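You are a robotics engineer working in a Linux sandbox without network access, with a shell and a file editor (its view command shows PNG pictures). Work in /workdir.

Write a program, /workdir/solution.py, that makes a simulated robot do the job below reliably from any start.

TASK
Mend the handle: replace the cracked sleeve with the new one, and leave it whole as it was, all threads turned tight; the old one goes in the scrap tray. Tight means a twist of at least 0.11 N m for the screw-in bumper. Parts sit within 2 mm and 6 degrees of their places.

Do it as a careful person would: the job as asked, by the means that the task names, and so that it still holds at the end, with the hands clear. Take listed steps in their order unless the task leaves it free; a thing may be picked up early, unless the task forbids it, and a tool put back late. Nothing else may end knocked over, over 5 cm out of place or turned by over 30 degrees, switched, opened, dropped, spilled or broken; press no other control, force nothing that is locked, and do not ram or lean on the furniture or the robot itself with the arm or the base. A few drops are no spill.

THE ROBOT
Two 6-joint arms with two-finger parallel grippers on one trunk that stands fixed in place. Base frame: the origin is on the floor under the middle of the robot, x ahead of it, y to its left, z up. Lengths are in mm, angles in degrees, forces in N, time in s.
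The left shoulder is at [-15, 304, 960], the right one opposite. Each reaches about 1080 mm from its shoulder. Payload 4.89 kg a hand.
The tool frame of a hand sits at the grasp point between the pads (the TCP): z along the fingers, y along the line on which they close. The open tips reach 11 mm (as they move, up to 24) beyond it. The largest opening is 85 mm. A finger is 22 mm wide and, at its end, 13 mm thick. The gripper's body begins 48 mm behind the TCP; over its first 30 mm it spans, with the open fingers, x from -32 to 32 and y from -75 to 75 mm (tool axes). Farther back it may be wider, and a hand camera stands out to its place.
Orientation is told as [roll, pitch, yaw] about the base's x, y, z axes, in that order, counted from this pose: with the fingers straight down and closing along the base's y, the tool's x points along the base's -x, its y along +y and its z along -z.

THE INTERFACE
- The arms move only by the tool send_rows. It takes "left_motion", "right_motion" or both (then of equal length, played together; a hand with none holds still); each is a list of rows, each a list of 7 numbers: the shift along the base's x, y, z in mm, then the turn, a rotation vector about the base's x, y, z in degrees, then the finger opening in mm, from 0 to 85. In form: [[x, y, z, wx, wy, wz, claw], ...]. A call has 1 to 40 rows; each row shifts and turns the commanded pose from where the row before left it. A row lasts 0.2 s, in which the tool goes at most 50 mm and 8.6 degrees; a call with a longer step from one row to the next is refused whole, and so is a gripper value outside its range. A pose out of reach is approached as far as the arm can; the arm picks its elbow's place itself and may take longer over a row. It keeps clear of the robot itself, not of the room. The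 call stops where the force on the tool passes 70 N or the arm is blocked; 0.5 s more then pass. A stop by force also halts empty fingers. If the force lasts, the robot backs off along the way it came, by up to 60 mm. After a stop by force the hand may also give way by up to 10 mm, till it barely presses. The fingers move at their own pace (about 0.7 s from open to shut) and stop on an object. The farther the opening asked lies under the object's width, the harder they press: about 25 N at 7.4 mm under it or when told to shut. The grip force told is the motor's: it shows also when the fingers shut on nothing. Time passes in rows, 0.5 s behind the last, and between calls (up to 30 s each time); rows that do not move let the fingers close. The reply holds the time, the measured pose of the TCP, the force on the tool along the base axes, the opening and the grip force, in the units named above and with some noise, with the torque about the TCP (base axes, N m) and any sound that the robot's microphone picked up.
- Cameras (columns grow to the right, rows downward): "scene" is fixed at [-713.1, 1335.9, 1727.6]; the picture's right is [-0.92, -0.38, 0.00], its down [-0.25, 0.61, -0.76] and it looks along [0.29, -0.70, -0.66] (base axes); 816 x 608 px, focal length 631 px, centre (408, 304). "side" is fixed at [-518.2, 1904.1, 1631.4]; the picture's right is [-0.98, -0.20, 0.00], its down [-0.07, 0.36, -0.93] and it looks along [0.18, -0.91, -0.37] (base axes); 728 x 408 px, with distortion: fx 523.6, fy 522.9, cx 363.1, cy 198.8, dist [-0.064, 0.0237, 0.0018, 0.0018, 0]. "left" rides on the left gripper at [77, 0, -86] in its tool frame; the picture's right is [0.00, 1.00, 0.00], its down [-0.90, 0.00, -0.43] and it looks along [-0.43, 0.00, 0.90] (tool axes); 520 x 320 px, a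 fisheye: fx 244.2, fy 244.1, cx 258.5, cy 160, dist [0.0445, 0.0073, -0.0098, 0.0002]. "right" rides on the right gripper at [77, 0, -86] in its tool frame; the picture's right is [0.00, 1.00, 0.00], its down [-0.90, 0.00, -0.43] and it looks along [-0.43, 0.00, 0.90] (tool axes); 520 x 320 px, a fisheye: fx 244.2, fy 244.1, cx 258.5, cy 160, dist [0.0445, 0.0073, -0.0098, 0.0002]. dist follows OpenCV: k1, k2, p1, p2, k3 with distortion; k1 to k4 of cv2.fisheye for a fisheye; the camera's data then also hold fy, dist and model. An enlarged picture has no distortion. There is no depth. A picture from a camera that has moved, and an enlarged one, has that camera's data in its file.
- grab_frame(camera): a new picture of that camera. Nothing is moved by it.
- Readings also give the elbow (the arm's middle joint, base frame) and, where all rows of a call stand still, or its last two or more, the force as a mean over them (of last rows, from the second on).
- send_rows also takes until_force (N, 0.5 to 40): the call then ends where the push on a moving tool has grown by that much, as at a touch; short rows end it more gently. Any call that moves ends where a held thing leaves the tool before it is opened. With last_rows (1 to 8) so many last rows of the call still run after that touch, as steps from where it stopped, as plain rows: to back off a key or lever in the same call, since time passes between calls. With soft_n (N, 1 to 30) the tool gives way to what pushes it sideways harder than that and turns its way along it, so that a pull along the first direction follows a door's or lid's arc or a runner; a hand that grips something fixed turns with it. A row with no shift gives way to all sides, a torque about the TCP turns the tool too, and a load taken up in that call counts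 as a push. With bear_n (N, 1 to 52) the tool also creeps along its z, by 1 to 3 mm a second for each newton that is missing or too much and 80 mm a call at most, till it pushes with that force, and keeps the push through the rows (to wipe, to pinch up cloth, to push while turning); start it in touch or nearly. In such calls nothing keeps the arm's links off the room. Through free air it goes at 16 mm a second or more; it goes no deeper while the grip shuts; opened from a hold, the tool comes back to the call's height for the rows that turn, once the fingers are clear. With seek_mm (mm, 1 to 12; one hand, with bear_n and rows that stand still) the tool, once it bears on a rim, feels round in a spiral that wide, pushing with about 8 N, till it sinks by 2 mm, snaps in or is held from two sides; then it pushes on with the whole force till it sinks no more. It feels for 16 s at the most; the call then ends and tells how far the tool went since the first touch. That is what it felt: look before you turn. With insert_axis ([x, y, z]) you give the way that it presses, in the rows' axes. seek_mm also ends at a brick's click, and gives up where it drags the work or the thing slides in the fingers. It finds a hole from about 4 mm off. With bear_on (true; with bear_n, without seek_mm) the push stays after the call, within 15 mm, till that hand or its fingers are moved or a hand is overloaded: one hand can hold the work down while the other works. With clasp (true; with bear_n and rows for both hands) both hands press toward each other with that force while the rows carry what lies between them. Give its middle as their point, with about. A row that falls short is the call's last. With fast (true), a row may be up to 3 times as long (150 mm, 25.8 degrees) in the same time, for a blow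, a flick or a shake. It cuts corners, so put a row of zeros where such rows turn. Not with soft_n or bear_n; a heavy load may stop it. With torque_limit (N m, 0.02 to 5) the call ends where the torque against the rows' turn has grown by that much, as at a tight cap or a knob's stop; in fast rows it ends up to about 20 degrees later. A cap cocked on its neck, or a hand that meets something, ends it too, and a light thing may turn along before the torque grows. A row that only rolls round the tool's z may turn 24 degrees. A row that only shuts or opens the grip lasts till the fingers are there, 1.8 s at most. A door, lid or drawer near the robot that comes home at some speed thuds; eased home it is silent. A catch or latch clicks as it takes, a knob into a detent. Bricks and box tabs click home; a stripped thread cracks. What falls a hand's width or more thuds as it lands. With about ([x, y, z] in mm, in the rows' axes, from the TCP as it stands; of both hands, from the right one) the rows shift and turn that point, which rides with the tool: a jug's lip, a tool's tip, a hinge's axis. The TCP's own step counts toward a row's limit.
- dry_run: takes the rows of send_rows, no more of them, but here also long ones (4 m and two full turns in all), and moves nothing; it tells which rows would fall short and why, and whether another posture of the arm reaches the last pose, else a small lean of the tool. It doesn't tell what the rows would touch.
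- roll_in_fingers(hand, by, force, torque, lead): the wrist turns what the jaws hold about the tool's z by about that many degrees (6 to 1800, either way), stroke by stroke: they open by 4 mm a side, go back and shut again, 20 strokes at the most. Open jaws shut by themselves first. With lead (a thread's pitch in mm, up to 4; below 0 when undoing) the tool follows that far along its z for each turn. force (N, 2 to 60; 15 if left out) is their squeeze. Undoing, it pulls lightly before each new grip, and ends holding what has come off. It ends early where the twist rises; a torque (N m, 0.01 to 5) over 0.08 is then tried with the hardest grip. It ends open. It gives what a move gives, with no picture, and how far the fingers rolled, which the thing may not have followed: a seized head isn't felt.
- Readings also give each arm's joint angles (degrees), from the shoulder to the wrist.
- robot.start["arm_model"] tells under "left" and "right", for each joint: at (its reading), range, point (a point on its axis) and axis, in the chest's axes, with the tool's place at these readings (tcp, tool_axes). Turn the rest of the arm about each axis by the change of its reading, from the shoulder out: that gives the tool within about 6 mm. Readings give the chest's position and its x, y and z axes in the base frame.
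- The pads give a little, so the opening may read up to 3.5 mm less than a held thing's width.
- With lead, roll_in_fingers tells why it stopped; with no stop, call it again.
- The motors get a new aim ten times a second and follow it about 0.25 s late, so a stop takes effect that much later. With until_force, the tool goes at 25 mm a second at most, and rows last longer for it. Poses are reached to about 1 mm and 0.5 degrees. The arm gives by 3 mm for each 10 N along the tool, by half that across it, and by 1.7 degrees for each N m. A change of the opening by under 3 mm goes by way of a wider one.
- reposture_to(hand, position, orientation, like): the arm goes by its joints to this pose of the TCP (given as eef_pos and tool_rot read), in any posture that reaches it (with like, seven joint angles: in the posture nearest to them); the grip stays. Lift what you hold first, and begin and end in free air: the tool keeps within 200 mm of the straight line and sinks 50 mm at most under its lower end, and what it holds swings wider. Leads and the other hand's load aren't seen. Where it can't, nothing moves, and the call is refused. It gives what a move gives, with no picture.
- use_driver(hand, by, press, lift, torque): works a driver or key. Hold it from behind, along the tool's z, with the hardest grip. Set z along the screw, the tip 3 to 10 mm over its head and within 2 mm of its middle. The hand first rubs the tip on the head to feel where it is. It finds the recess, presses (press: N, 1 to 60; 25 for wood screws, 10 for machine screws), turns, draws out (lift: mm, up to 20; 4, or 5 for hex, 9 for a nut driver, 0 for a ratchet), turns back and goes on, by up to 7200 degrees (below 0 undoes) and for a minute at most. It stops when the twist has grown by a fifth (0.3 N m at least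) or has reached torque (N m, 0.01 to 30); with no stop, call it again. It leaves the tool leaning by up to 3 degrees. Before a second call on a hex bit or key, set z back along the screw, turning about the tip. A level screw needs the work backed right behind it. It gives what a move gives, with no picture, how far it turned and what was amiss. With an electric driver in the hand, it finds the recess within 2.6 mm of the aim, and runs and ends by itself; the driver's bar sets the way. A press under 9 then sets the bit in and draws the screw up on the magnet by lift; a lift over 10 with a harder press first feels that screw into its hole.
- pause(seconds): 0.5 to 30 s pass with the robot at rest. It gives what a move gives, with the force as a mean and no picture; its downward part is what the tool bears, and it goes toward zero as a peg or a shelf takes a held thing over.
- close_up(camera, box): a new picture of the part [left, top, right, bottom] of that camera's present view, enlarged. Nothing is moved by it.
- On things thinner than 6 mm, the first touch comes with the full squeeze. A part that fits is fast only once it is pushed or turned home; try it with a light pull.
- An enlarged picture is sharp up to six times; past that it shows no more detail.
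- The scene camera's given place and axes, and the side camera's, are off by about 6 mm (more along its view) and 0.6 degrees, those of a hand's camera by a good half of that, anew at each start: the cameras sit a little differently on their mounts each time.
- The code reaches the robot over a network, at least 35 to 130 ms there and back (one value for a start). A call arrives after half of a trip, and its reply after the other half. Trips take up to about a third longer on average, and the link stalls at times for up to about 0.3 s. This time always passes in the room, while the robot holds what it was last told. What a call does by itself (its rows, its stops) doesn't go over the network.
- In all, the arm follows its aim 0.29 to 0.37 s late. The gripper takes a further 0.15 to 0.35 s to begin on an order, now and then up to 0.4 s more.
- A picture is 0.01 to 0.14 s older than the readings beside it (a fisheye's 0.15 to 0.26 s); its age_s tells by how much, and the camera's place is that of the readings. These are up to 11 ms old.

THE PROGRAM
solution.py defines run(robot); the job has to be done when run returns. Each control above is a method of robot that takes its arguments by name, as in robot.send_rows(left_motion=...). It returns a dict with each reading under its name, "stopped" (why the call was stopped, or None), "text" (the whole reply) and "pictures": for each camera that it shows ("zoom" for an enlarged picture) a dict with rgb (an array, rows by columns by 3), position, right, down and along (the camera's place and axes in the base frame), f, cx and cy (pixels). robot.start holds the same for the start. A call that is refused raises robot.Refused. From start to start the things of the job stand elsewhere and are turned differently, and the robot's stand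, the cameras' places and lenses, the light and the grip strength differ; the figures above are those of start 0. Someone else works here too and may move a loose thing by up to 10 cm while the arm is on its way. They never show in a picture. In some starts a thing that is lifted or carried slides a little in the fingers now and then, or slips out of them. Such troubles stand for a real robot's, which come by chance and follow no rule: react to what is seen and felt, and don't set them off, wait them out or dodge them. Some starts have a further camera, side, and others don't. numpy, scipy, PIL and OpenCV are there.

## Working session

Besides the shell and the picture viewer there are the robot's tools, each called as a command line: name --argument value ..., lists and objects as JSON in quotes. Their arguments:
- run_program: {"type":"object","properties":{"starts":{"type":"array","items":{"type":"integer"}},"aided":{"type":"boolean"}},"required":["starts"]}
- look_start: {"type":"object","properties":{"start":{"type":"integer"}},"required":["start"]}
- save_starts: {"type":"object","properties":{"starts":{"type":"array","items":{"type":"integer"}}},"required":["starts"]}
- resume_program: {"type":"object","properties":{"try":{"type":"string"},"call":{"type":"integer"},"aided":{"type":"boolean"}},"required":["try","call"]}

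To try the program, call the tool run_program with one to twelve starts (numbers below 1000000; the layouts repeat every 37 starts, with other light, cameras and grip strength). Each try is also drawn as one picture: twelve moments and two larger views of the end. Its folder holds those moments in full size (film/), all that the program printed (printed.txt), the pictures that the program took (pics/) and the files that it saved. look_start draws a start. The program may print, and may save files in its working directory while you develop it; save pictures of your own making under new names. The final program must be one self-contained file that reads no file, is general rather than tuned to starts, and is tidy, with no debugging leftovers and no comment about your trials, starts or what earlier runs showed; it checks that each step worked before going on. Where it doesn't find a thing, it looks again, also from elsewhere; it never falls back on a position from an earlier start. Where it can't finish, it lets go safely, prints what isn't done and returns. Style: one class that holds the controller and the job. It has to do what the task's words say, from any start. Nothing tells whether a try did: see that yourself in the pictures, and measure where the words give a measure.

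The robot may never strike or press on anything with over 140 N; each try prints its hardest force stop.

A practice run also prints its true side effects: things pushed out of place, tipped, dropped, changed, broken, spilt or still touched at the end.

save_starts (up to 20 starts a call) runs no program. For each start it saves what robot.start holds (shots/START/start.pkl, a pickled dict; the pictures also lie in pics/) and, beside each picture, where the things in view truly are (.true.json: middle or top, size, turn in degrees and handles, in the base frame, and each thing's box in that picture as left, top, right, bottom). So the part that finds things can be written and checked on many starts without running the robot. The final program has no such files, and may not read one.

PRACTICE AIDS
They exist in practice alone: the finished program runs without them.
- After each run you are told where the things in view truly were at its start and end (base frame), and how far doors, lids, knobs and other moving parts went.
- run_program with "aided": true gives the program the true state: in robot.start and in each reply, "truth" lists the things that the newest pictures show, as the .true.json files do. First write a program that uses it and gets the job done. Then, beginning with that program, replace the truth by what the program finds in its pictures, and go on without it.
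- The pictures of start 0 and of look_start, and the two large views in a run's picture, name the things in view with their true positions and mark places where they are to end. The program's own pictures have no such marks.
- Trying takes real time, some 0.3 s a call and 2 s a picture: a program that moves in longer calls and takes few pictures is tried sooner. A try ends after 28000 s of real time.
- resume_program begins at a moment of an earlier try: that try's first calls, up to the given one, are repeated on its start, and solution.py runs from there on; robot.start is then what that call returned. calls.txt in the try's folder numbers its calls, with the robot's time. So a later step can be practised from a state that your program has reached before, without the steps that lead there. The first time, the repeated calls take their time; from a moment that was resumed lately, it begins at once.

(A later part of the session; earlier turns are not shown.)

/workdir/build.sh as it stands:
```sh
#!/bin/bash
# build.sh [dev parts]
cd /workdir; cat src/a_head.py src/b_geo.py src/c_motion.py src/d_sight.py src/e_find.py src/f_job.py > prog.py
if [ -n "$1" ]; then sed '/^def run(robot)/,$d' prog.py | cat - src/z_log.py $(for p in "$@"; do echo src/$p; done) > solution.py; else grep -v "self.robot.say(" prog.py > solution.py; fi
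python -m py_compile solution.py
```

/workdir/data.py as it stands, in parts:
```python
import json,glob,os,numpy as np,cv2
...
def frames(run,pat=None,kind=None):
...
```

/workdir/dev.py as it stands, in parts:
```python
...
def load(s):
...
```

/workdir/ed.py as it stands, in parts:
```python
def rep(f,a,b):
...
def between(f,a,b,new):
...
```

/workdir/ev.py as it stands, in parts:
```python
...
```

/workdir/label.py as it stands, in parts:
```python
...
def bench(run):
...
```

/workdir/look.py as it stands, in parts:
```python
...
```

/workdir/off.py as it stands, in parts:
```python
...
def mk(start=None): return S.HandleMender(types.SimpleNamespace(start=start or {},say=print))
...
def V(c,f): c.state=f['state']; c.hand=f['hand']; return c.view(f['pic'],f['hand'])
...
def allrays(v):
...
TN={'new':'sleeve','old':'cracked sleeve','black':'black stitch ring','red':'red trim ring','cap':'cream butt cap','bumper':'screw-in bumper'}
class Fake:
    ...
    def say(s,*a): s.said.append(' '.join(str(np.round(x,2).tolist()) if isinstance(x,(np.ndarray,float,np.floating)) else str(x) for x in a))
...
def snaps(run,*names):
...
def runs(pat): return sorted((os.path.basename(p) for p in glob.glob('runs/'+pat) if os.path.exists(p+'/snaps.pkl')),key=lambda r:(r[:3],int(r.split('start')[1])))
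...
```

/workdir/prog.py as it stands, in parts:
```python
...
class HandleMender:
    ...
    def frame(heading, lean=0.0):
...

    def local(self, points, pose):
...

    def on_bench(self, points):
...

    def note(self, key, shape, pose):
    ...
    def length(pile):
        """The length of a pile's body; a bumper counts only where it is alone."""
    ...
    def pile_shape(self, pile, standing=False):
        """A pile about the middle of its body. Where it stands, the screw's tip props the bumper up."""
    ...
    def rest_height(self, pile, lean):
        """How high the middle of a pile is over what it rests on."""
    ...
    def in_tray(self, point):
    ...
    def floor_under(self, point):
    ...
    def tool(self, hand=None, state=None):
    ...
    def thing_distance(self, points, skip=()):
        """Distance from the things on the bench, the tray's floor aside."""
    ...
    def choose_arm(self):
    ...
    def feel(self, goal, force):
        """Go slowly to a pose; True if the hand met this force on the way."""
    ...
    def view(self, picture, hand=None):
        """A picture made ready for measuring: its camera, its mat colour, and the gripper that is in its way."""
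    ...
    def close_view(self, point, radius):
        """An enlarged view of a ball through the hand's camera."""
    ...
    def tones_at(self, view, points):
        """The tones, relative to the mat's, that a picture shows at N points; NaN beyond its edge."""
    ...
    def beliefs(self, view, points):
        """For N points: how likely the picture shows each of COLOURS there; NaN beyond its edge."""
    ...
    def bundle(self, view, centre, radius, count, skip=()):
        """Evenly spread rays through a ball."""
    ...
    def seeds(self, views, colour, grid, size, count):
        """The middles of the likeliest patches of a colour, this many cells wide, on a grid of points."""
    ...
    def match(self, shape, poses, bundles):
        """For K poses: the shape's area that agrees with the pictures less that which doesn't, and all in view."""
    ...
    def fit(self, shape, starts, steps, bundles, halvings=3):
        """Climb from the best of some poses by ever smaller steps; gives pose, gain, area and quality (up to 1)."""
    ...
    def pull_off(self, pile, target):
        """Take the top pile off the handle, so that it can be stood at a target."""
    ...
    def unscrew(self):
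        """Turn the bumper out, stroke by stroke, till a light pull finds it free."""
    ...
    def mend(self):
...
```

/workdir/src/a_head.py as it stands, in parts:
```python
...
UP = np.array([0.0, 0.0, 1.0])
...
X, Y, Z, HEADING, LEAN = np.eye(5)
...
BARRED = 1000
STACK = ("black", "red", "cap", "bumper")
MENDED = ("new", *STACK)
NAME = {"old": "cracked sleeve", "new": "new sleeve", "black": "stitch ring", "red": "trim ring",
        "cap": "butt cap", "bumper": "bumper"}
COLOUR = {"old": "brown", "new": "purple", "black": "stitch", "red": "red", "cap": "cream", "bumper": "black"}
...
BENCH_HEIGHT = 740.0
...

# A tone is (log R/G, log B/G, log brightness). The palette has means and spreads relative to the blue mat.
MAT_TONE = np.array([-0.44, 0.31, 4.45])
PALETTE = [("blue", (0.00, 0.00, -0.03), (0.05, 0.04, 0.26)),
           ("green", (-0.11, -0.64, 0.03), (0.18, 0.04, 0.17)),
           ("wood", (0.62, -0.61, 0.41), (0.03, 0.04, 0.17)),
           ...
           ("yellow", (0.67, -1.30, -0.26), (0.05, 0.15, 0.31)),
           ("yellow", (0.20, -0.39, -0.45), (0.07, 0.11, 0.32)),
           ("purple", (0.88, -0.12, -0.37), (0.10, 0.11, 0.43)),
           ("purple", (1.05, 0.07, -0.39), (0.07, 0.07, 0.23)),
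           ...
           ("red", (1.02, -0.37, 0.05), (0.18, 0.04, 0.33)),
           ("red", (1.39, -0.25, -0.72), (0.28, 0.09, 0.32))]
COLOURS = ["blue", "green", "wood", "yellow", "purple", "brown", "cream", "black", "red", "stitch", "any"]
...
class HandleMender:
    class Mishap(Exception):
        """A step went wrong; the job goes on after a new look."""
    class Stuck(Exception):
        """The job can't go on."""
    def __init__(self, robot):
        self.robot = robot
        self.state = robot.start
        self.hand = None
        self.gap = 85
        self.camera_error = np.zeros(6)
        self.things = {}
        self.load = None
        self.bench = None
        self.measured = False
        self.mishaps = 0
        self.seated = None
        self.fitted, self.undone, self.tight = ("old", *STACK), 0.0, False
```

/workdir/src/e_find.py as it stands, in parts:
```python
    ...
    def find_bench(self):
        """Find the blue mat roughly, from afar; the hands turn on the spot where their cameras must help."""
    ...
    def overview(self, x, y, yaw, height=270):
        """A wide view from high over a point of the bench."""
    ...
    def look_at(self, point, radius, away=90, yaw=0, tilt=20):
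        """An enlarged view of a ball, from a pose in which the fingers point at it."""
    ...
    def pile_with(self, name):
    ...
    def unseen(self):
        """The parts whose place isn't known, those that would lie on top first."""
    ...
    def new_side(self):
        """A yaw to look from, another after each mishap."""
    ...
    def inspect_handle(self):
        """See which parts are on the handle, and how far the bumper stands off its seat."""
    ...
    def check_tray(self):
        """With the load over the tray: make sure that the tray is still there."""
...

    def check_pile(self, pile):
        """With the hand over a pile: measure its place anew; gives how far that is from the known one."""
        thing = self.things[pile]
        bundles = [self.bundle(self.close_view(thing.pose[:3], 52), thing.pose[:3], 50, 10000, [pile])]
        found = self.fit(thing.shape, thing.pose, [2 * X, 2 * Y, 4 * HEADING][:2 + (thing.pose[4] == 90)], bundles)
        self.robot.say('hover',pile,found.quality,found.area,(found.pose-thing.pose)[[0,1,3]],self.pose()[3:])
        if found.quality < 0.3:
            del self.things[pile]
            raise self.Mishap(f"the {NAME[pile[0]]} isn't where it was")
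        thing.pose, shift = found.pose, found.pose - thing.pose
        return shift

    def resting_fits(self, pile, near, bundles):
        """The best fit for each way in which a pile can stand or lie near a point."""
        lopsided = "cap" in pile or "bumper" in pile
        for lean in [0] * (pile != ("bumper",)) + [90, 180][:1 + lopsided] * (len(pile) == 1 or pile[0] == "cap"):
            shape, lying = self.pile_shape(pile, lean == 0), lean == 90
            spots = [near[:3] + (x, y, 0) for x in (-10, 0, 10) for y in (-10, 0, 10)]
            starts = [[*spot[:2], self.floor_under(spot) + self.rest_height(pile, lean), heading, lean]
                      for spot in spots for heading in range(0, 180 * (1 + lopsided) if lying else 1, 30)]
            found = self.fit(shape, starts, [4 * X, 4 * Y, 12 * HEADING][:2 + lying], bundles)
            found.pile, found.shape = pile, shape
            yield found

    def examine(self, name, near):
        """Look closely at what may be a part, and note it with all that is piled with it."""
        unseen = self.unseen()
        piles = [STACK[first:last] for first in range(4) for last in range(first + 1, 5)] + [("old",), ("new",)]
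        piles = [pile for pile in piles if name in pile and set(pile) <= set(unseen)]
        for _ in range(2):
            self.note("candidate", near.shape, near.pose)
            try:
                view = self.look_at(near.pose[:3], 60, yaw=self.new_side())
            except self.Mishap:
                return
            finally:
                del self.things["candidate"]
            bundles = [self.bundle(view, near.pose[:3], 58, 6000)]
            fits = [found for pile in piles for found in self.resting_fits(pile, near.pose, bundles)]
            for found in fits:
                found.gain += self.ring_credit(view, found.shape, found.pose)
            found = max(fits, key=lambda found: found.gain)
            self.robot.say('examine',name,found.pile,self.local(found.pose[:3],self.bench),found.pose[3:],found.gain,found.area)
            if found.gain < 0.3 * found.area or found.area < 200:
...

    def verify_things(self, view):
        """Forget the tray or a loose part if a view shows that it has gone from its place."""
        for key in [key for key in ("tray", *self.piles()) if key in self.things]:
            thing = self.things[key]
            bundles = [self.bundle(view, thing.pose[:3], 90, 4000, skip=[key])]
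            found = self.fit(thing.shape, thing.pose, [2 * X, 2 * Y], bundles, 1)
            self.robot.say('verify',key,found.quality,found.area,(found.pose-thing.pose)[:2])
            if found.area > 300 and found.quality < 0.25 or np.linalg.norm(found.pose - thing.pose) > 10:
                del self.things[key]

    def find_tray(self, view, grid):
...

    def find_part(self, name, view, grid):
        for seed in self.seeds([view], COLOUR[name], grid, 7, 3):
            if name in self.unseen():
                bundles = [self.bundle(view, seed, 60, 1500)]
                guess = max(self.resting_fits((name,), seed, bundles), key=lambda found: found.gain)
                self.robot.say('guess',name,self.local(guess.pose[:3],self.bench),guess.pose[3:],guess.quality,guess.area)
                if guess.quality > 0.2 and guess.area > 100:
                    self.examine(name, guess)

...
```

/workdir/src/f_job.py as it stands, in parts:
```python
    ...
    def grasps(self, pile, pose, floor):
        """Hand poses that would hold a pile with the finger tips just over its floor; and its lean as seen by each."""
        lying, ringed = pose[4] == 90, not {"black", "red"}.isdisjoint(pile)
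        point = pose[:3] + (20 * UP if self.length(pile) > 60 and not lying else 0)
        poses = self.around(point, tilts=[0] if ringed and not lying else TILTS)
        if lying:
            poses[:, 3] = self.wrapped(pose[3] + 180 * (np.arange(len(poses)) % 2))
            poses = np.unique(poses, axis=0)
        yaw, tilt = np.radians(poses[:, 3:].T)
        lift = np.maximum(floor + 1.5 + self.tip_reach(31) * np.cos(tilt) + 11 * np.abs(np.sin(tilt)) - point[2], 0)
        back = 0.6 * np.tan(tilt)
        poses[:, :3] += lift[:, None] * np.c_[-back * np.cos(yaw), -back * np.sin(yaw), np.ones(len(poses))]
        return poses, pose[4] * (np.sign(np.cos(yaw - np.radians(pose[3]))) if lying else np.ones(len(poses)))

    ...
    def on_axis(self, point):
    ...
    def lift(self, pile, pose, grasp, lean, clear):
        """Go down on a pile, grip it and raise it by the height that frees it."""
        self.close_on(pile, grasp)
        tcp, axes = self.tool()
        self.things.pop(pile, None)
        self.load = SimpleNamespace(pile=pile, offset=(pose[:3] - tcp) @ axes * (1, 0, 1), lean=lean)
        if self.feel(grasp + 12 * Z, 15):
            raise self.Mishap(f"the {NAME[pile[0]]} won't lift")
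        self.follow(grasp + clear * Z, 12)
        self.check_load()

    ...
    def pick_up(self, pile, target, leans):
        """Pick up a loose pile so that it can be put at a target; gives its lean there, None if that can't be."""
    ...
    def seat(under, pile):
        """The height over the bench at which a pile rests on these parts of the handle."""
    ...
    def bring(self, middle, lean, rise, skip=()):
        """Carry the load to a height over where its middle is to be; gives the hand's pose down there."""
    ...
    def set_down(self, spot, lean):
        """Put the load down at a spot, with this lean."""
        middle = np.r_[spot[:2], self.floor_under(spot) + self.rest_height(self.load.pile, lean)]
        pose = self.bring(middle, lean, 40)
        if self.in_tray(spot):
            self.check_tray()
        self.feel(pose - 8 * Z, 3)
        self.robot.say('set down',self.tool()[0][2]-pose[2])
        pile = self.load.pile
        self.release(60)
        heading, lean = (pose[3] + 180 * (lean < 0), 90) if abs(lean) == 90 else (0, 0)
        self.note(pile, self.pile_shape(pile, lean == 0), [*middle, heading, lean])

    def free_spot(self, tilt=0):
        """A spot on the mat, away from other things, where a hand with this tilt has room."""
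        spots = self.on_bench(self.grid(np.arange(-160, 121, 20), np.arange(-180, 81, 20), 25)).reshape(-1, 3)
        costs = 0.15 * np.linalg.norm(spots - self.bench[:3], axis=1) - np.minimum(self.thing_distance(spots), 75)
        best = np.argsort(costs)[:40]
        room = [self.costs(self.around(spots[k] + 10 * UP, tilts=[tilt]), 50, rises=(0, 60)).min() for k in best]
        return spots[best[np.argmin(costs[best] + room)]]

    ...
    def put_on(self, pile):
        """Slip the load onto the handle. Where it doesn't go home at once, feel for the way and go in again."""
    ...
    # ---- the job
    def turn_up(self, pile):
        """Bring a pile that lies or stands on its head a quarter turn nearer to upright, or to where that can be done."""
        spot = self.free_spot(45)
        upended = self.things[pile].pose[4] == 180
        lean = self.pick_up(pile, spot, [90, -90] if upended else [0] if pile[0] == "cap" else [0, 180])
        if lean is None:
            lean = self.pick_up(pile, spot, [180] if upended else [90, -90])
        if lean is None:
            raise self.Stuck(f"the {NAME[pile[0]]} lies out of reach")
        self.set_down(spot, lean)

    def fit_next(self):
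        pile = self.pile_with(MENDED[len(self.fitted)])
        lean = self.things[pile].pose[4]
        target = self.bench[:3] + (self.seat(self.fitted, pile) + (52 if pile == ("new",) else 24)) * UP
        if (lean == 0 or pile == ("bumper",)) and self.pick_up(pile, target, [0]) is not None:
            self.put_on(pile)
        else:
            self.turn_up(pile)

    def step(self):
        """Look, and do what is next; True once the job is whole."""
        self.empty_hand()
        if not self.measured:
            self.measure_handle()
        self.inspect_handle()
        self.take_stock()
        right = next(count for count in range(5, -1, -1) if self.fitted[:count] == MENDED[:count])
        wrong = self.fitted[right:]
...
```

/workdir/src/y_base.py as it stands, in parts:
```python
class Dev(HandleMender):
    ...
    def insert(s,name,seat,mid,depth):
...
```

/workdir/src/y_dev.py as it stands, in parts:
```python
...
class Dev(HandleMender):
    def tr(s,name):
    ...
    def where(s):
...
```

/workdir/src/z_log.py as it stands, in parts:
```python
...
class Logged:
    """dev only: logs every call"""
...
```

```bash
cd /workdir; python showlog.py 019_start16 . kc 156-172 | cut -c1-210
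```

```text
156 pull_off [6,18.94,106.93,-65.05,-0,-0,0,85] t345 p 845.6,267.2,944.8 y-0 F -0.1,-0.4,-0.3 T0.05 g85/0.1 |k 843,264,853 |c 843,264,872
157 pull_off [2,0,0,0,0,0,0,40] t346 p 845.6,267.2,944.9 y-0 F 0.2,0.5,0.5 T0.02 g40.4/0 |k 843,264,853 |c 843,264,872
158 pull_off [10,-1.12,-1.25,-22.57,0,-0,-0,40] until_force=8 t349 p 843.2,263.6,921.8 y-0 F 0.2,0.2,-0.2 T0.03 g40.4/0 |k 843,264,853 |c 843,264,872
159 pull_off [2,0,0,0,0,0,0,40] t351 p 843.2,263.6,921.8 y-0 F -0.7,-0.6,0.3 T0 g40.4/0.1 |k 843,264,853 |c 843,264,872
160 lift [2,0,0,0,0,0,0,47] t353 p 843.2,263.6,921.8 y-0 F -0.1,1.1,-0.3 T-0.01 g47.7/0 |k 843,264,853 |c 843,264,872
161 lift [17,0.14,0.76,-44.45,-0,-0,-0,47] until_force=8 t357 p 842.5,263.7,877 y-0 F 0.2,-0.5,0.7 T0 g47.7/0 |k 843,264,853 |c 843,264,872
162 lift [3,0.27,0.32,-2.9,-0,0,-0,47] t358 p 841.7,264.3,875.2 y-0 F 0.2,0.8,0.4 T0.01 g47.7/0.1 |k 843,264,853 |c 843,264,872
163 lift [3,0.51,0.14,-0.26,0,0,-0,47] t360 p 841.7,264.3,875.2 y-0 F -0.6,-0.6,-0.6 T-0.01 g47.7/0.1 |k 843,264,853 |c 843,264,872
164 lift [3,0.51,0.14,-0.26,0,0,-0,47] t361 p 845,265.5,873.7 y-0 F -0.9,0.6,-0.5 T0.04 g47.7/0.1 |k 843,264,853 |c 843,264,872
165 lift [3,-0.48,-0.22,0.19,0,0,-0,47] t362 p 845,265.6,873.7 y-0 F 0,-0.1,0.4 T0.02 g47.7/0.1 |k 843,264,853 |c 843,264,872
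166 lift [3,-0.48,-0.25,0.19,0,0,-0,47] t364 p 845,265.6,873.7 y-0 F 0.1,-0.2,1 T-0.03 g47.7/0 |k 843,264,853 |c 843,264,872
167 lift [3,-0.48,-0.25,0.19,0,0,-0,47] t365 p 843,264.5,873.6 y-0 F -1.5,-1.1,-0.5 T0.04 g47.7/0.1 |k 843,264,853 |c 843,264,872
168 lift [2,0,0,0,0,0,0,22] t367 p 842.2,265.1,874.4 y-0 F 1.2,-0.7,0.6 T-0.01 g29.9/28.3 |k 843,264,853 |c 843,264,873 t1
169 lift [7,0.45,-0.05,12.14,0,0,-0,22] until_force=15 t370 p 843.4,264.3,885.8 y0 F 0.9,-4.3,-1.3 T-0.02 g29.9/28.2 |k 843,264,864 |c 844,264,884 t1
170 lift [5,0,0,35,-0,0,-0,22] t371 p 843.5,264.4,922.1 y-0 F 1.1,-0.6,-0.8 T0.03 g29.9/28.3 |k 844,266,899 t1 |c 844,266,919 t1
  # 170 ERR load black [-0.72, -1.59, -1.21] tilt 1
171 set_down [9,-84.31,-86.5,-117.17,0,-0,-0,22] t374 p 757.3,181.3,802 y-0 F -0.1,-0.3,-0.2 T-0.04 g29.9/28.2 |k 759,197,743 |c 758,180,799
  # 171 ERR load black [-0.51, 1.31, -1.1] tilt 0
172 set_down [18,0.55,-0.95,-47.28,0,-0,0,22] until_force=3 t377 p 759,176.6,768.2 y-0 F -0.1,0.3,1.1 T-0.06 g29.9/28.2 STOP  14 : the force on the tool ;  |k 758,196,743 |c 760,177,766
  # 172 set down 3.8
```

```bash
cd /workdir && python ev.py '019_start16' 'examine' 172-410 | cut -c1-110 | awk 'NR<8||NR>52'; python ev.py '019_start13' 'examine' 467-500 | cut -c1-110 | head -6;  python ev.py '019_start2' 'examine' 171-200 | cut -c1-110 | head -6
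```

```text
== 019_start16
181 examine cap (cap,bumper) [-141.75,-27.9,15.5] [91.5,90] 1084.04 1282.29
183 examine red (red,) [-120.52,-7.9,2] [0,0] 510.16 436.82
185 examine black (black,) [163.36,-203.12,15.5] [19.5,90] -444.44 503.76
187 examine black (black,) [-69.24,123.25,3] [0,0] -600 0
189 examine black (black,) [-72.85,123.79,3] [0,0] -600 0
195 examine black (black,) [164.51,-197.92,15.5] [21,90] -362.29 561.88
348 examine black (black,) [164.47,-180.66,15.5] [24,90] -441.67 538.98
350 examine black (black,) [-105.05,15.38,3] [0,0] 478.82 549.55
== 019_start13
477 examine cap (red,cap,bumper) [-108,5.83,14.5] [0,0] 1316.63 1590.53
479 examine black (black,) [-13.59,-350.28,15.5] [168,90] -467.51 435.06
483 examine black (black,) [-210.94,121.74,15.5] [138,90] -664.75 169.09
487 examine black (black,) [21.17,133.61,15.5] [142.5,90] -726.27 195.51
489 examine black (black,) [22.23,134.42,15.5] [142.5,90] -682.63 197.28
== 019_start2
180 examine cap (cap,bumper) [148.53,11.96,15.5] [10.5,90] 826.27 1021.6
182 examine black (black,) [136.8,1.97,15.5] [106.5,90] -567.35 202.56
188 examine black (black,) [106.25,-220.4,15.5] [12,90] -662.9 91.59
190 examine black (black,) [93.99,-147.98,15.5] [12,90] -774.97 176.14
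192 examine black (black,) [93.76,-173.44,15.5] [12,90] -745.79 146.2
```

```bash
cd /workdir && python look.py a 019_16:179,181,183,350 019_13:477 019_2:180
```

```text
(no output)
```

View /workdir/v/a.png

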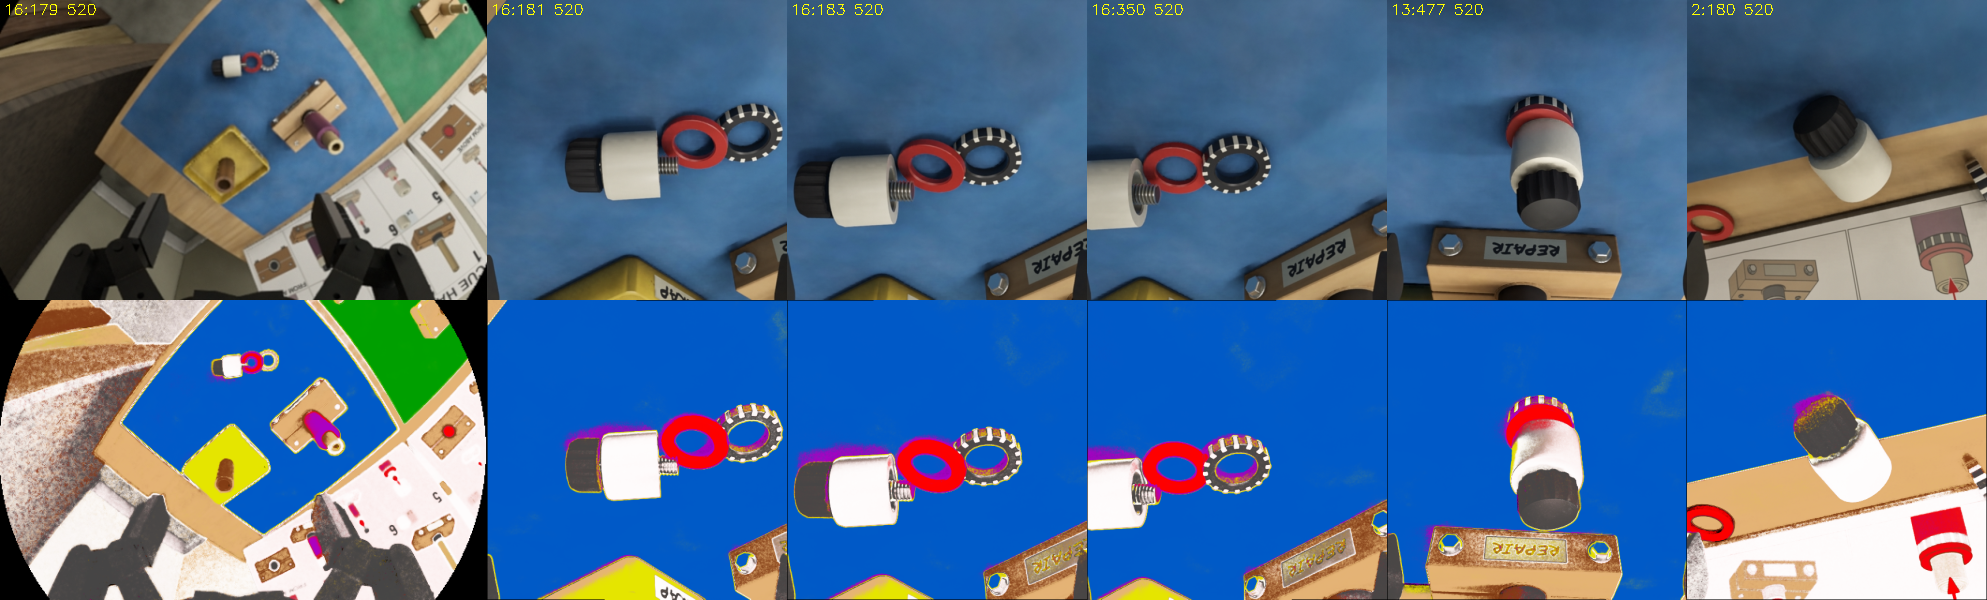

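```bash
cd /workdir && cat > /tmp/t.py <<'EOF'
import sys; sys.path.insert(0,'/workdir')
from off import *
c=mk()
for run,n in(('019_start16',181),('019_start16',183),('019_start2',180)):
    f=next(f for f in frames(run) if f['n']==n); v=V(c,f); r=allrays(v); P=np.nan_to_num(c.beliefs(v,v.origin+100*r)); T=c.tones_at(v,v.origin+100*r)
    m=P[:,4]>.5; print(m.sum(),np.percentile(T[m],[10,50,90],axis=0).tolist().__repr__()[:0],np.percentile(T[m],[10,50,90],axis=0).round(2).tolist())
for f in frames('019_start16','take_stock','wide')[6:20]:
    if not 175<f['n']<330: continue
    v=V(c,f); p=np.array(f['truth'][TN['black']]['centre'],float); a=np.linspace(0,6.28,40); T=c.tones_at(v,p+np.c_[12.5*np.cos(a),12.5*np.sin(a),3+0*a]); 
    if np.isfinite(T).all(): print(f['n'],np.percentile(T,[15,50,85],axis=0).round(2).tolist())
EOF
python /tmp/t.py
```

```text
5040  [[-0.06, -0.03, -1.53], [0.04, 0.07, -0.98], [0.82, 0.12, -0.42]]
6319  [[-0.05, -0.02, -1.46], [0.02, 0.08, -0.99], [0.75, 0.12, -0.57]]
1000  [[-0.07, -0.01, -1.76], [0.03, 0.08, -1.39], [0.27, 0.14, -0.76]]
179 [[0.0, -0.26, -0.29], [0.06, -0.01, -0.01], [0.44, 0.02, 0.18]]
193 [[0.06, -0.26, -0.7], [0.26, -0.11, -0.26], [0.4, 0.01, -0.05]]
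197 [[0.22, -0.31, -0.71], [0.43, -0.22, -0.32], [0.99, -0.03, 0.25]]
203 [[0.14, -0.29, -0.65], [0.3, -0.13, -0.28], [1.25, -0.02, -0.1]]
209 [[0.01, -0.24, -0.32], [0.11, -0.01, 0.02], [0.42, 0.02, 0.22]]
225 [[0.15, -0.28, -0.81], [0.33, -0.14, -0.26], [0.43, -0.01, -0.03]]
231 [[0.12, -0.29, -0.83], [0.41, -0.17, -0.34], [0.98, 0.01, 0.18]]
237 [[0.13, -0.3, -0.56], [0.33, -0.16, -0.29], [1.14, -0.04, -0.08]]
243 [[0.01, -0.25, -0.3], [0.08, -0.01, 0.03], [0.41, 0.02, 0.23]]
259 [[0.1, -0.29, -0.73], [0.28, -0.11, -0.26], [0.41, -0.01, -0.06]]
263 [[0.25, -0.3, -0.68], [0.43, -0.22, -0.19], [0.89, -0.03, 0.24]]
```

```bash
cd /workdir && cat > /tmp/p1.py <<'EOF'
import sys; sys.path.insert(0,'/workdir')
from ed import *
rep('a_head.py','           ("green", (-0.11','           ("blue", (0.01, 0.07, -1.10), (0.06, 0.06, 0.35)),\n           ("green", (-0.11')
rep('a_head.py','           ("yellow", (0.20, -0.39, -0.45), (0.07, 0.11, 0.32)),\n','')
rep('a_head.py','(0.28, 0.09, 0.32))]','(0.28, 0.09, 0.32)),\n           ("stitch", (0.25, -0.11, -0.25), (0.06, 0.06, 0.35))]')
between('e_find.py','    def resting_fits(self','    def verify_things(','''    def resting_fits(self, pile, near, bundles):
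        """The best fit for each way in which a pile can stand or lie near a point."""
        lopsided = "cap" in pile or "bumper" in pile
        for lean in [0] * (pile != ("bumper",)) + [90, 180][:1 + lopsided] * (len(pile) == 1 or pile[0] == "cap"):
            shape, lying = self.pile_shape(pile, lean == 0), lean == 90
            spots = [near[:3] + (x, y, 0) for x in (-10, 0, 10) for y in (-10, 0, 10)]
            starts = [[*spot[:2], self.floor_under(spot) + self.rest_height(pile, lean), heading, lean]
                      for spot in spots for heading in range(0, 180 * (1 + lopsided) if lying else 1, 30)]
            found = self.fit(shape, starts, [4 * X, 4 * Y, 12 * HEADING][:2 + lying], bundles)
            found.pile, found.shape = pile, shape
            yield found

    def examine(self, name, guess):
        """Look at what may be a part from two sides, and note it with all that is piled with it; gives the views."""
        point, views = guess.pose[:3], []
        self.note("candidate", guess.shape, guess.pose)
        with contextlib.suppress(self.Mishap):
            for turn in (-50, 50):
                views.append(self.look_at(point, 62, yaw=self.new_side() + turn))
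        del self.things["candidate"]
        if views:
            bundles = [self.bundle(view, point, 60, 5000) for view in views]
            piles = [pile for pile in PILES if name in pile and set(pile) <= set(self.unseen())]
            fits = [found for pile in piles for found in self.resting_fits(pile, guess.pose, bundles)]
            found = max(fits, key=lambda found: found.gain)
            self.robot.say('examine',name,found.pile,self.local(found.pose[:3],self.bench),found.pose[3:],found.quality,found.area,sorted([(int(f.gain),len(f.pile),int(f.pose[4])) for f in fits])[-3:])
            if found.quality > 0.5 and found.area > 200 and np.linalg.norm(found.pose[:3] - point) < 28:
                self.note(found.pile, found.shape, found.pose)
        return views

''')
between('e_find.py','    def find_part(self',None,'''    def find_part(self, name, views, grid):
        """Examine the places where some views may show a part; the new views are added to them."""
        for seed in self.seeds(views, COLOUR[name], grid, 7, 4):
            if name in self.unseen():
                bundles = [self.bundle(view, seed, 60, 2000) for view in views]
                guess = max(self.resting_fits((name,), seed, bundles), key=lambda found: found.gain)
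                self.robot.say('guess',name,self.local(guess.pose[:3],self.bench),guess.pose[3:],guess.quality,guess.area)
                if guess.quality > 0.3 and guess.area > 100:
                    views += self.examine(name, guess)

    def take_stock(self):
        """Check that tray and loose parts are where they were, and look for those that aren't."""
        self.cluttered = []
        grid = self.on_bench(self.grid(np.arange(-228, 173, 4), np.arange(-325, 260, 4), 8))
        for viewpoint in VIEWPOINTS:
            views = [self.overview(*viewpoint)]
            self.verify_things(views[0])
            if "tray" not in self.things:
                self.find_tray(views[0], grid)
            for name in self.unseen():
                self.find_part(name, views, grid)
            if "tray" in self.things and not self.unseen():
                return
        missing = [NAME[name] for name in self.unseen()] + ["scrap tray"]
        for pile in self.piles():
            if pile[0] in STACK:
                del self.things[pile]
        raise self.Mishap(f"the {missing[0]} is not to be seen")
''')
rep('e_find.py','    def check_pile(self','''    def check_spot(self, spot):
        """With the load over a spot of the mat: make sure that nothing lies there."""
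        view, (tcp, axes) = self.close_view(spot, 45), self.tool()
        hidden = [("any", -self.length(self.load.pile) / 2 - 5, 50, 21, 0)]
        view.blocks.append((hidden, tcp + axes @ self.load.offset, self.frame(*self.pose()[3:] + (0, self.load.lean))))
        gain, area = self.match([("any", 0, 5, 34, 0)], np.r_[spot[:2], BENCH_HEIGHT, 0, 0], [self.bundle(view, spot, 43, 3000)])
        self.robot.say('spot',gain+area/2,area)
        if gain + area / 2 > 100:
            self.cluttered.append(spot)
            raise self.Mishap("something lies where the load was to go")

    def check_pile(self''')
rep('a_head.py','MENDED = ("new", *STACK)\n','MENDED = ("new", *STACK)\nPILES = [("old",), ("new",)] + [STACK[first:last] for first in range(4) for last in range(first + 1, 5)]\n')
rep('a_head.py','\n# A tone is','VIEWPOINTS = [(-90, -60, 0), (40, -120, 60), (-60, 60, -90), (-120, -160, 150), (60, 60, -150)]  # x, y, yaw\n\n# A tone is')
rep('a_head.py',"        self.load = None\n","        self.cluttered = []\n        self.load = None\n")
rep('f_job.py','''        pose = self.bring(middle, lean, 40)
        if self.in_tray(spot):
            self.check_tray()
''','''        pose = self.bring(middle, lean, 50)
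        if self.in_tray(spot):
            self.check_tray()
        else:
            self.check_spot(np.r_[spot[:2], BENCH_HEIGHT])
''')
rep('f_job.py','''        costs = 0.15 * np.linalg.norm(spots - self.bench[:3], axis=1) - np.minimum(self.thing_distance(spots), 75)
''','''        costs = 0.15 * np.linalg.norm(spots - self.on_bench([-20, -40, 0]), axis=1) - np.minimum(self.thing_distance(spots), 75)
        for spot in self.cluttered:
            costs += BARRED * (np.linalg.norm(spots - spot, axis=1) < 80)
''')
rep('f_job.py','if self.feel(grasp + 12 * Z, 15):','if self.feel(grasp + 20 * Z, 15):')
rep('f_job.py','back = 0.6 * np.tan(tilt)','back = 0.8 * np.tan(tilt)')
between('f_job.py','    def turn_up(self','    def step(self','''    def turn_up(self, pile):
        """Move a pile to a free spot, a quarter turn nearer to upright where that can be done; False if it can't be had."""
        spot, lean = self.free_spot(45), self.things[pile].pose[4]
        upright = [0] if pile[0] in ("cap", "bumper") else [0, 180]
        for leans in {0: [[0]], 90: [upright, [90, -90]], 180: [[90, -90], [180]]}[lean]:
            if (pile, leans) != (("bumper",), [0]) and (new_lean := self.pick_up(pile, spot, leans)) is not None:
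                self.set_down(spot, new_lean)
                return True
        return False

    def fit_next(self):
        """Put the next part on the handle, or first turn it up, or move away what is in the fingers' way."""
        pile = self.pile_with(MENDED[len(self.fitted)])
        pose = self.things[pile].pose
        target = self.bench[:3] + (self.seat(self.fitted, pile) + (52 if pile == ("new",) else 24)) * UP
        if (pose[4] == 0 or pile == ("bumper",)) and self.pick_up(pile, target, [0]) is not None:
            return self.put_on(pile)
        gaps = {other: np.linalg.norm(self.things[other].pose[:3] - pose[:3]) for other in self.piles()}
        if not any(self.turn_up(other) for other in sorted(gaps, key=gaps.get) if gaps[other] < 80):
            raise self.Stuck(f"the {NAME[pile[0]]} lies out of reach")

''')
EOF
python /tmp/p1.py && ./build.sh y_dev.py y_drop.py && cat >> rp.py <<'EOF'
EOF
cat > rp2.py <<'EOF'
# inspect without ring credit: margins
from off import *
import itertools
S.HandleMender.ring_credit=lambda *a:0
for run in runs(sys.argv[1]):
    out=[]
    for name,n,c,a,r in snaps(run,'inspect_handle'):
        if c.hand is None: continue
        G={}; m=c.match; hs=c.handle_shape; cur=[None]
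        def hs2(p,u=0.0): cur[0]=p; return hs(p,u)
        def m2(sh,po,b):
            g=m(sh,po,b)
            if po is c.bench: G[cur[0]]=max(G.get(cur[0],-1e9),g[0][0])
            return g
        c.match=m2; c.handle_shape=hs2; c.bumper_askew=lambda:False
        c.inspect_handle(); true=tuple(k for k in S.LENGTH if TN[k] in r.f['truth'] and c.on_axis(r.tr(k)))
        ok=set(true)<=set(c.fitted) and all(k in true or TN[k] not in r.f['truth'] for k in c.fitted)
        o=sorted(G,key=G.get)[::-1]
        out.append(('' if ok else 'BAD%d'%n)+'%d:%d%s'%(len(c.fitted),G[o[0]]-G[o[1]],''.join(k[0] for k in set(o[0])^set(o[1]))))
    print(run[2:],*out[:14])
EOF
(python rp2.py '018*' > /tmp/a.txt & python rp2.py '019*' > /tmp/b.txt; wait); cat /tmp/a.txt /tmp/b.txt
```

```text
8_start0 5:41r 1:99c BAD991:34b 1:99c 5:35r BAD1844:7r
8_start3 5:68r 1:96b BAD991:25b 1:82b 5:48r 5:61r
8_start4 5:69r 1:177b BAD1021:32b 1:140b 5:31r 5:70r
8_start5 5:18r 1:20b BAD1001:10b 1:71b 5:28r 5:5r
8_start6 5:67r 1:245r BAD981:37b 1:234r BAD1524:56r 5:58r 5:35r
8_start7 5:53r 1:196b BAD1001:44b 1:255r 5:34r 5:53r
8_start8 5:71r 1:107b BAD1041:38b 1:121b 5:60r 5:43r
8_start9 5:67r 1:147b BAD1051:37b 1:114b 5:61r 5:63r
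8_start10 5:23r 1:112b BAD1051:30b 1:71b 5:18r 5:66r
8_start11 5:47r 1:84b BAD1011:51b 1:76b 1:148b 1:126b 1:134b 1:182b 1:105b 1:137b 1:234r 1:166r 1:225r
8_start12 5:32r 1:204b BAD1001:21b 1:232r 5:19r 5:50r
8_start27 BAD104:22r 1:220r BAD971:49b BAD1341:41b BAD1621:25b BAD1701:72b BAD2041:27b BAD2161:19b BAD2341:27b BAD2441:36b BAD2661:44b BAD2841:31b BAD2941:23b BAD3041:21b
9_start1 5:20r BAD801:248r BAD981:35b BAD1181:238r 5:63b 5:46r 5:59r 5:48r 5:57r
9_start2 5:44r 1:225r BAD961:22b 1:220r 5:24r 1:198r 1:232r 1:239r 1:242r 1:240r 1:235r
9_start13 5:30r BAD731:234r BAD901:25b 1:241r 1:236r 5:17r 1:237r 1:224r BAD2574:5r 1:257r 1:230r 5:40r 1:233r 1:241r
9_start14 5:52r 1:257r BAD911:39b 1:231r 5:43r 1:252r 1:239r 5:42r 1:240r 1:190b 5:17r 1:224r 1:231r 5:48r
9_start15 5:59r 1:259r BAD1011:36b 1:232r 5:63b 5:60r 5:51b 5:23r BAD2404:16rb
9_start16 5:60r 1:224r BAD961:59b 1:258r 5:19r 1:257r 1:252r 1:248r 1:214r 1:265r 1:239r 2:247b 2:289r
```

```bash
cd /workdir && cat > src/y_drop.py <<'EOF'

# dev only: repeated deliberate drops to practise the recovery
class Drop(Dev):
    armed=None; round=0
    def send(s,steps,rest=2,**o):
        if s.armed is not None and s.load and len(steps) and s.robot.tag in('lift','put_on','set_down') and (not o or s.robot.tag=='lift'):
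            d=np.cumsum(np.linalg.norm(np.asarray(steps)[:,:3],axis=1))
            if d[-1]>s.armed:
                k=int(np.argmax(d>s.armed)); s.armed=None; g=s.gap; steps=np.asarray(steps)
                rows=[[*map(float,st),float(g)] for st in steps[:k]]+[[*map(float,st*0.3),float(g+15)] for st in steps[k:k+1]]+[[0]*6+[float(g+15)]]*5+[[0,0,8,0,0,0,float(g+15)]]*3+[[0]*6+[float(g)]]*2
                s.state=s.robot.send_rows(**{s.hand+'_motion':rows}); s.aim,s.aim_axes=s.tool(); s.robot.say('DROP',s.load.pile[0],'at',s.local(s.aim,s.bench).round()-[0,0,24])
                raise s.Mishap('test drop')
            s.armed-=d[-1]
        return super().send(steps,rest,**o)
    def lift(s,pile,*a):
        if pile in s.first: s.armed=s.first.pop(pile)
        old=s.robot.tag; s.robot.tag='lift'; HandleMender.lift(s,pile,*a); s.robot.tag=old
    def screw_in(s):
        s.robot.say('WHOLE',s.round,s.where()); s.round+=1; s.mishaps=0
        if s.round>ROUNDS: raise s.Stuck('all rounds done')
        s.robot.tag='pull_off'; spot=s.free_spot(); s.unscrew()
        mode=s.rng.choice(MODES)
        if mode=='off': s.armed=s.rng.uniform(70,150)
        s.pull_off(STACK,spot); s.set_down(spot,0)
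        if mode=='on': s.armed=s.rng.uniform(70,150)
    def work(s):
        s.rng=np.random.default_rng(int(abs(s.robot.start['left_eef_pos'][0])*10)+SEED)
        s.first={p:s.rng.uniform(30,170) for p in FIRST if s.rng.random()<0.6}
        s.find_bench(); s.choose_arm(); steps=0; last=0
        while True:
            try:
                steps=steps+1 if s.round==last else 0; last=s.round
                if steps>24: raise s.Stuck('steps')
                s.step()
            except s.Mishap as m:
                s.mishaps+=1
                if s.mishaps>5: raise s.Stuck('too much')
SEED=2; ROUNDS=3; MODES=['off','on','on']; FIRST=[('old',),('new',)]
def run(robot):
    Drop(Logged(robot)).mend()
EOF
./build.sh y_dev.py y_drop.py; python rp.py '018*' hover | tail -1;  python rp.py '018*' tray | tr '\n' ' ' | cut -c1-420
```

```text
mean [-0.07  0.5 ] sd [1.04 0.96] max [2.05 2.88]
0  0.72 3841.09 [0.0, 2.0, 2.0] 3  0.88 10246.99 [1.0, 2.0, -1.0] 4  0.94 10124.27 [1.0, -1.0, 1.0] 5  0.87 10075.19 [-1.0, 3.0, 1.0] 6  0.86 8651.65 [0.0, 2.0, 1.0] 7  0.85 9486.14 [1.0, 0.0, 0.0] 8  0.9 11388.27 [1.0, 0.0, 1.0] 9  0.88 10688.78 [2.0, -1.0, 1.0] 10  0.85 10161.09 [-1.0, 2.0, -1.0] 11  0.91 10872.86 [-3.0, 2.0, 1.0] 12  0.87 7952.16 [2.0, 0.0, 1.0] 27  0.89 10062.91 [1.0, 2.0, 1.0] 
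```

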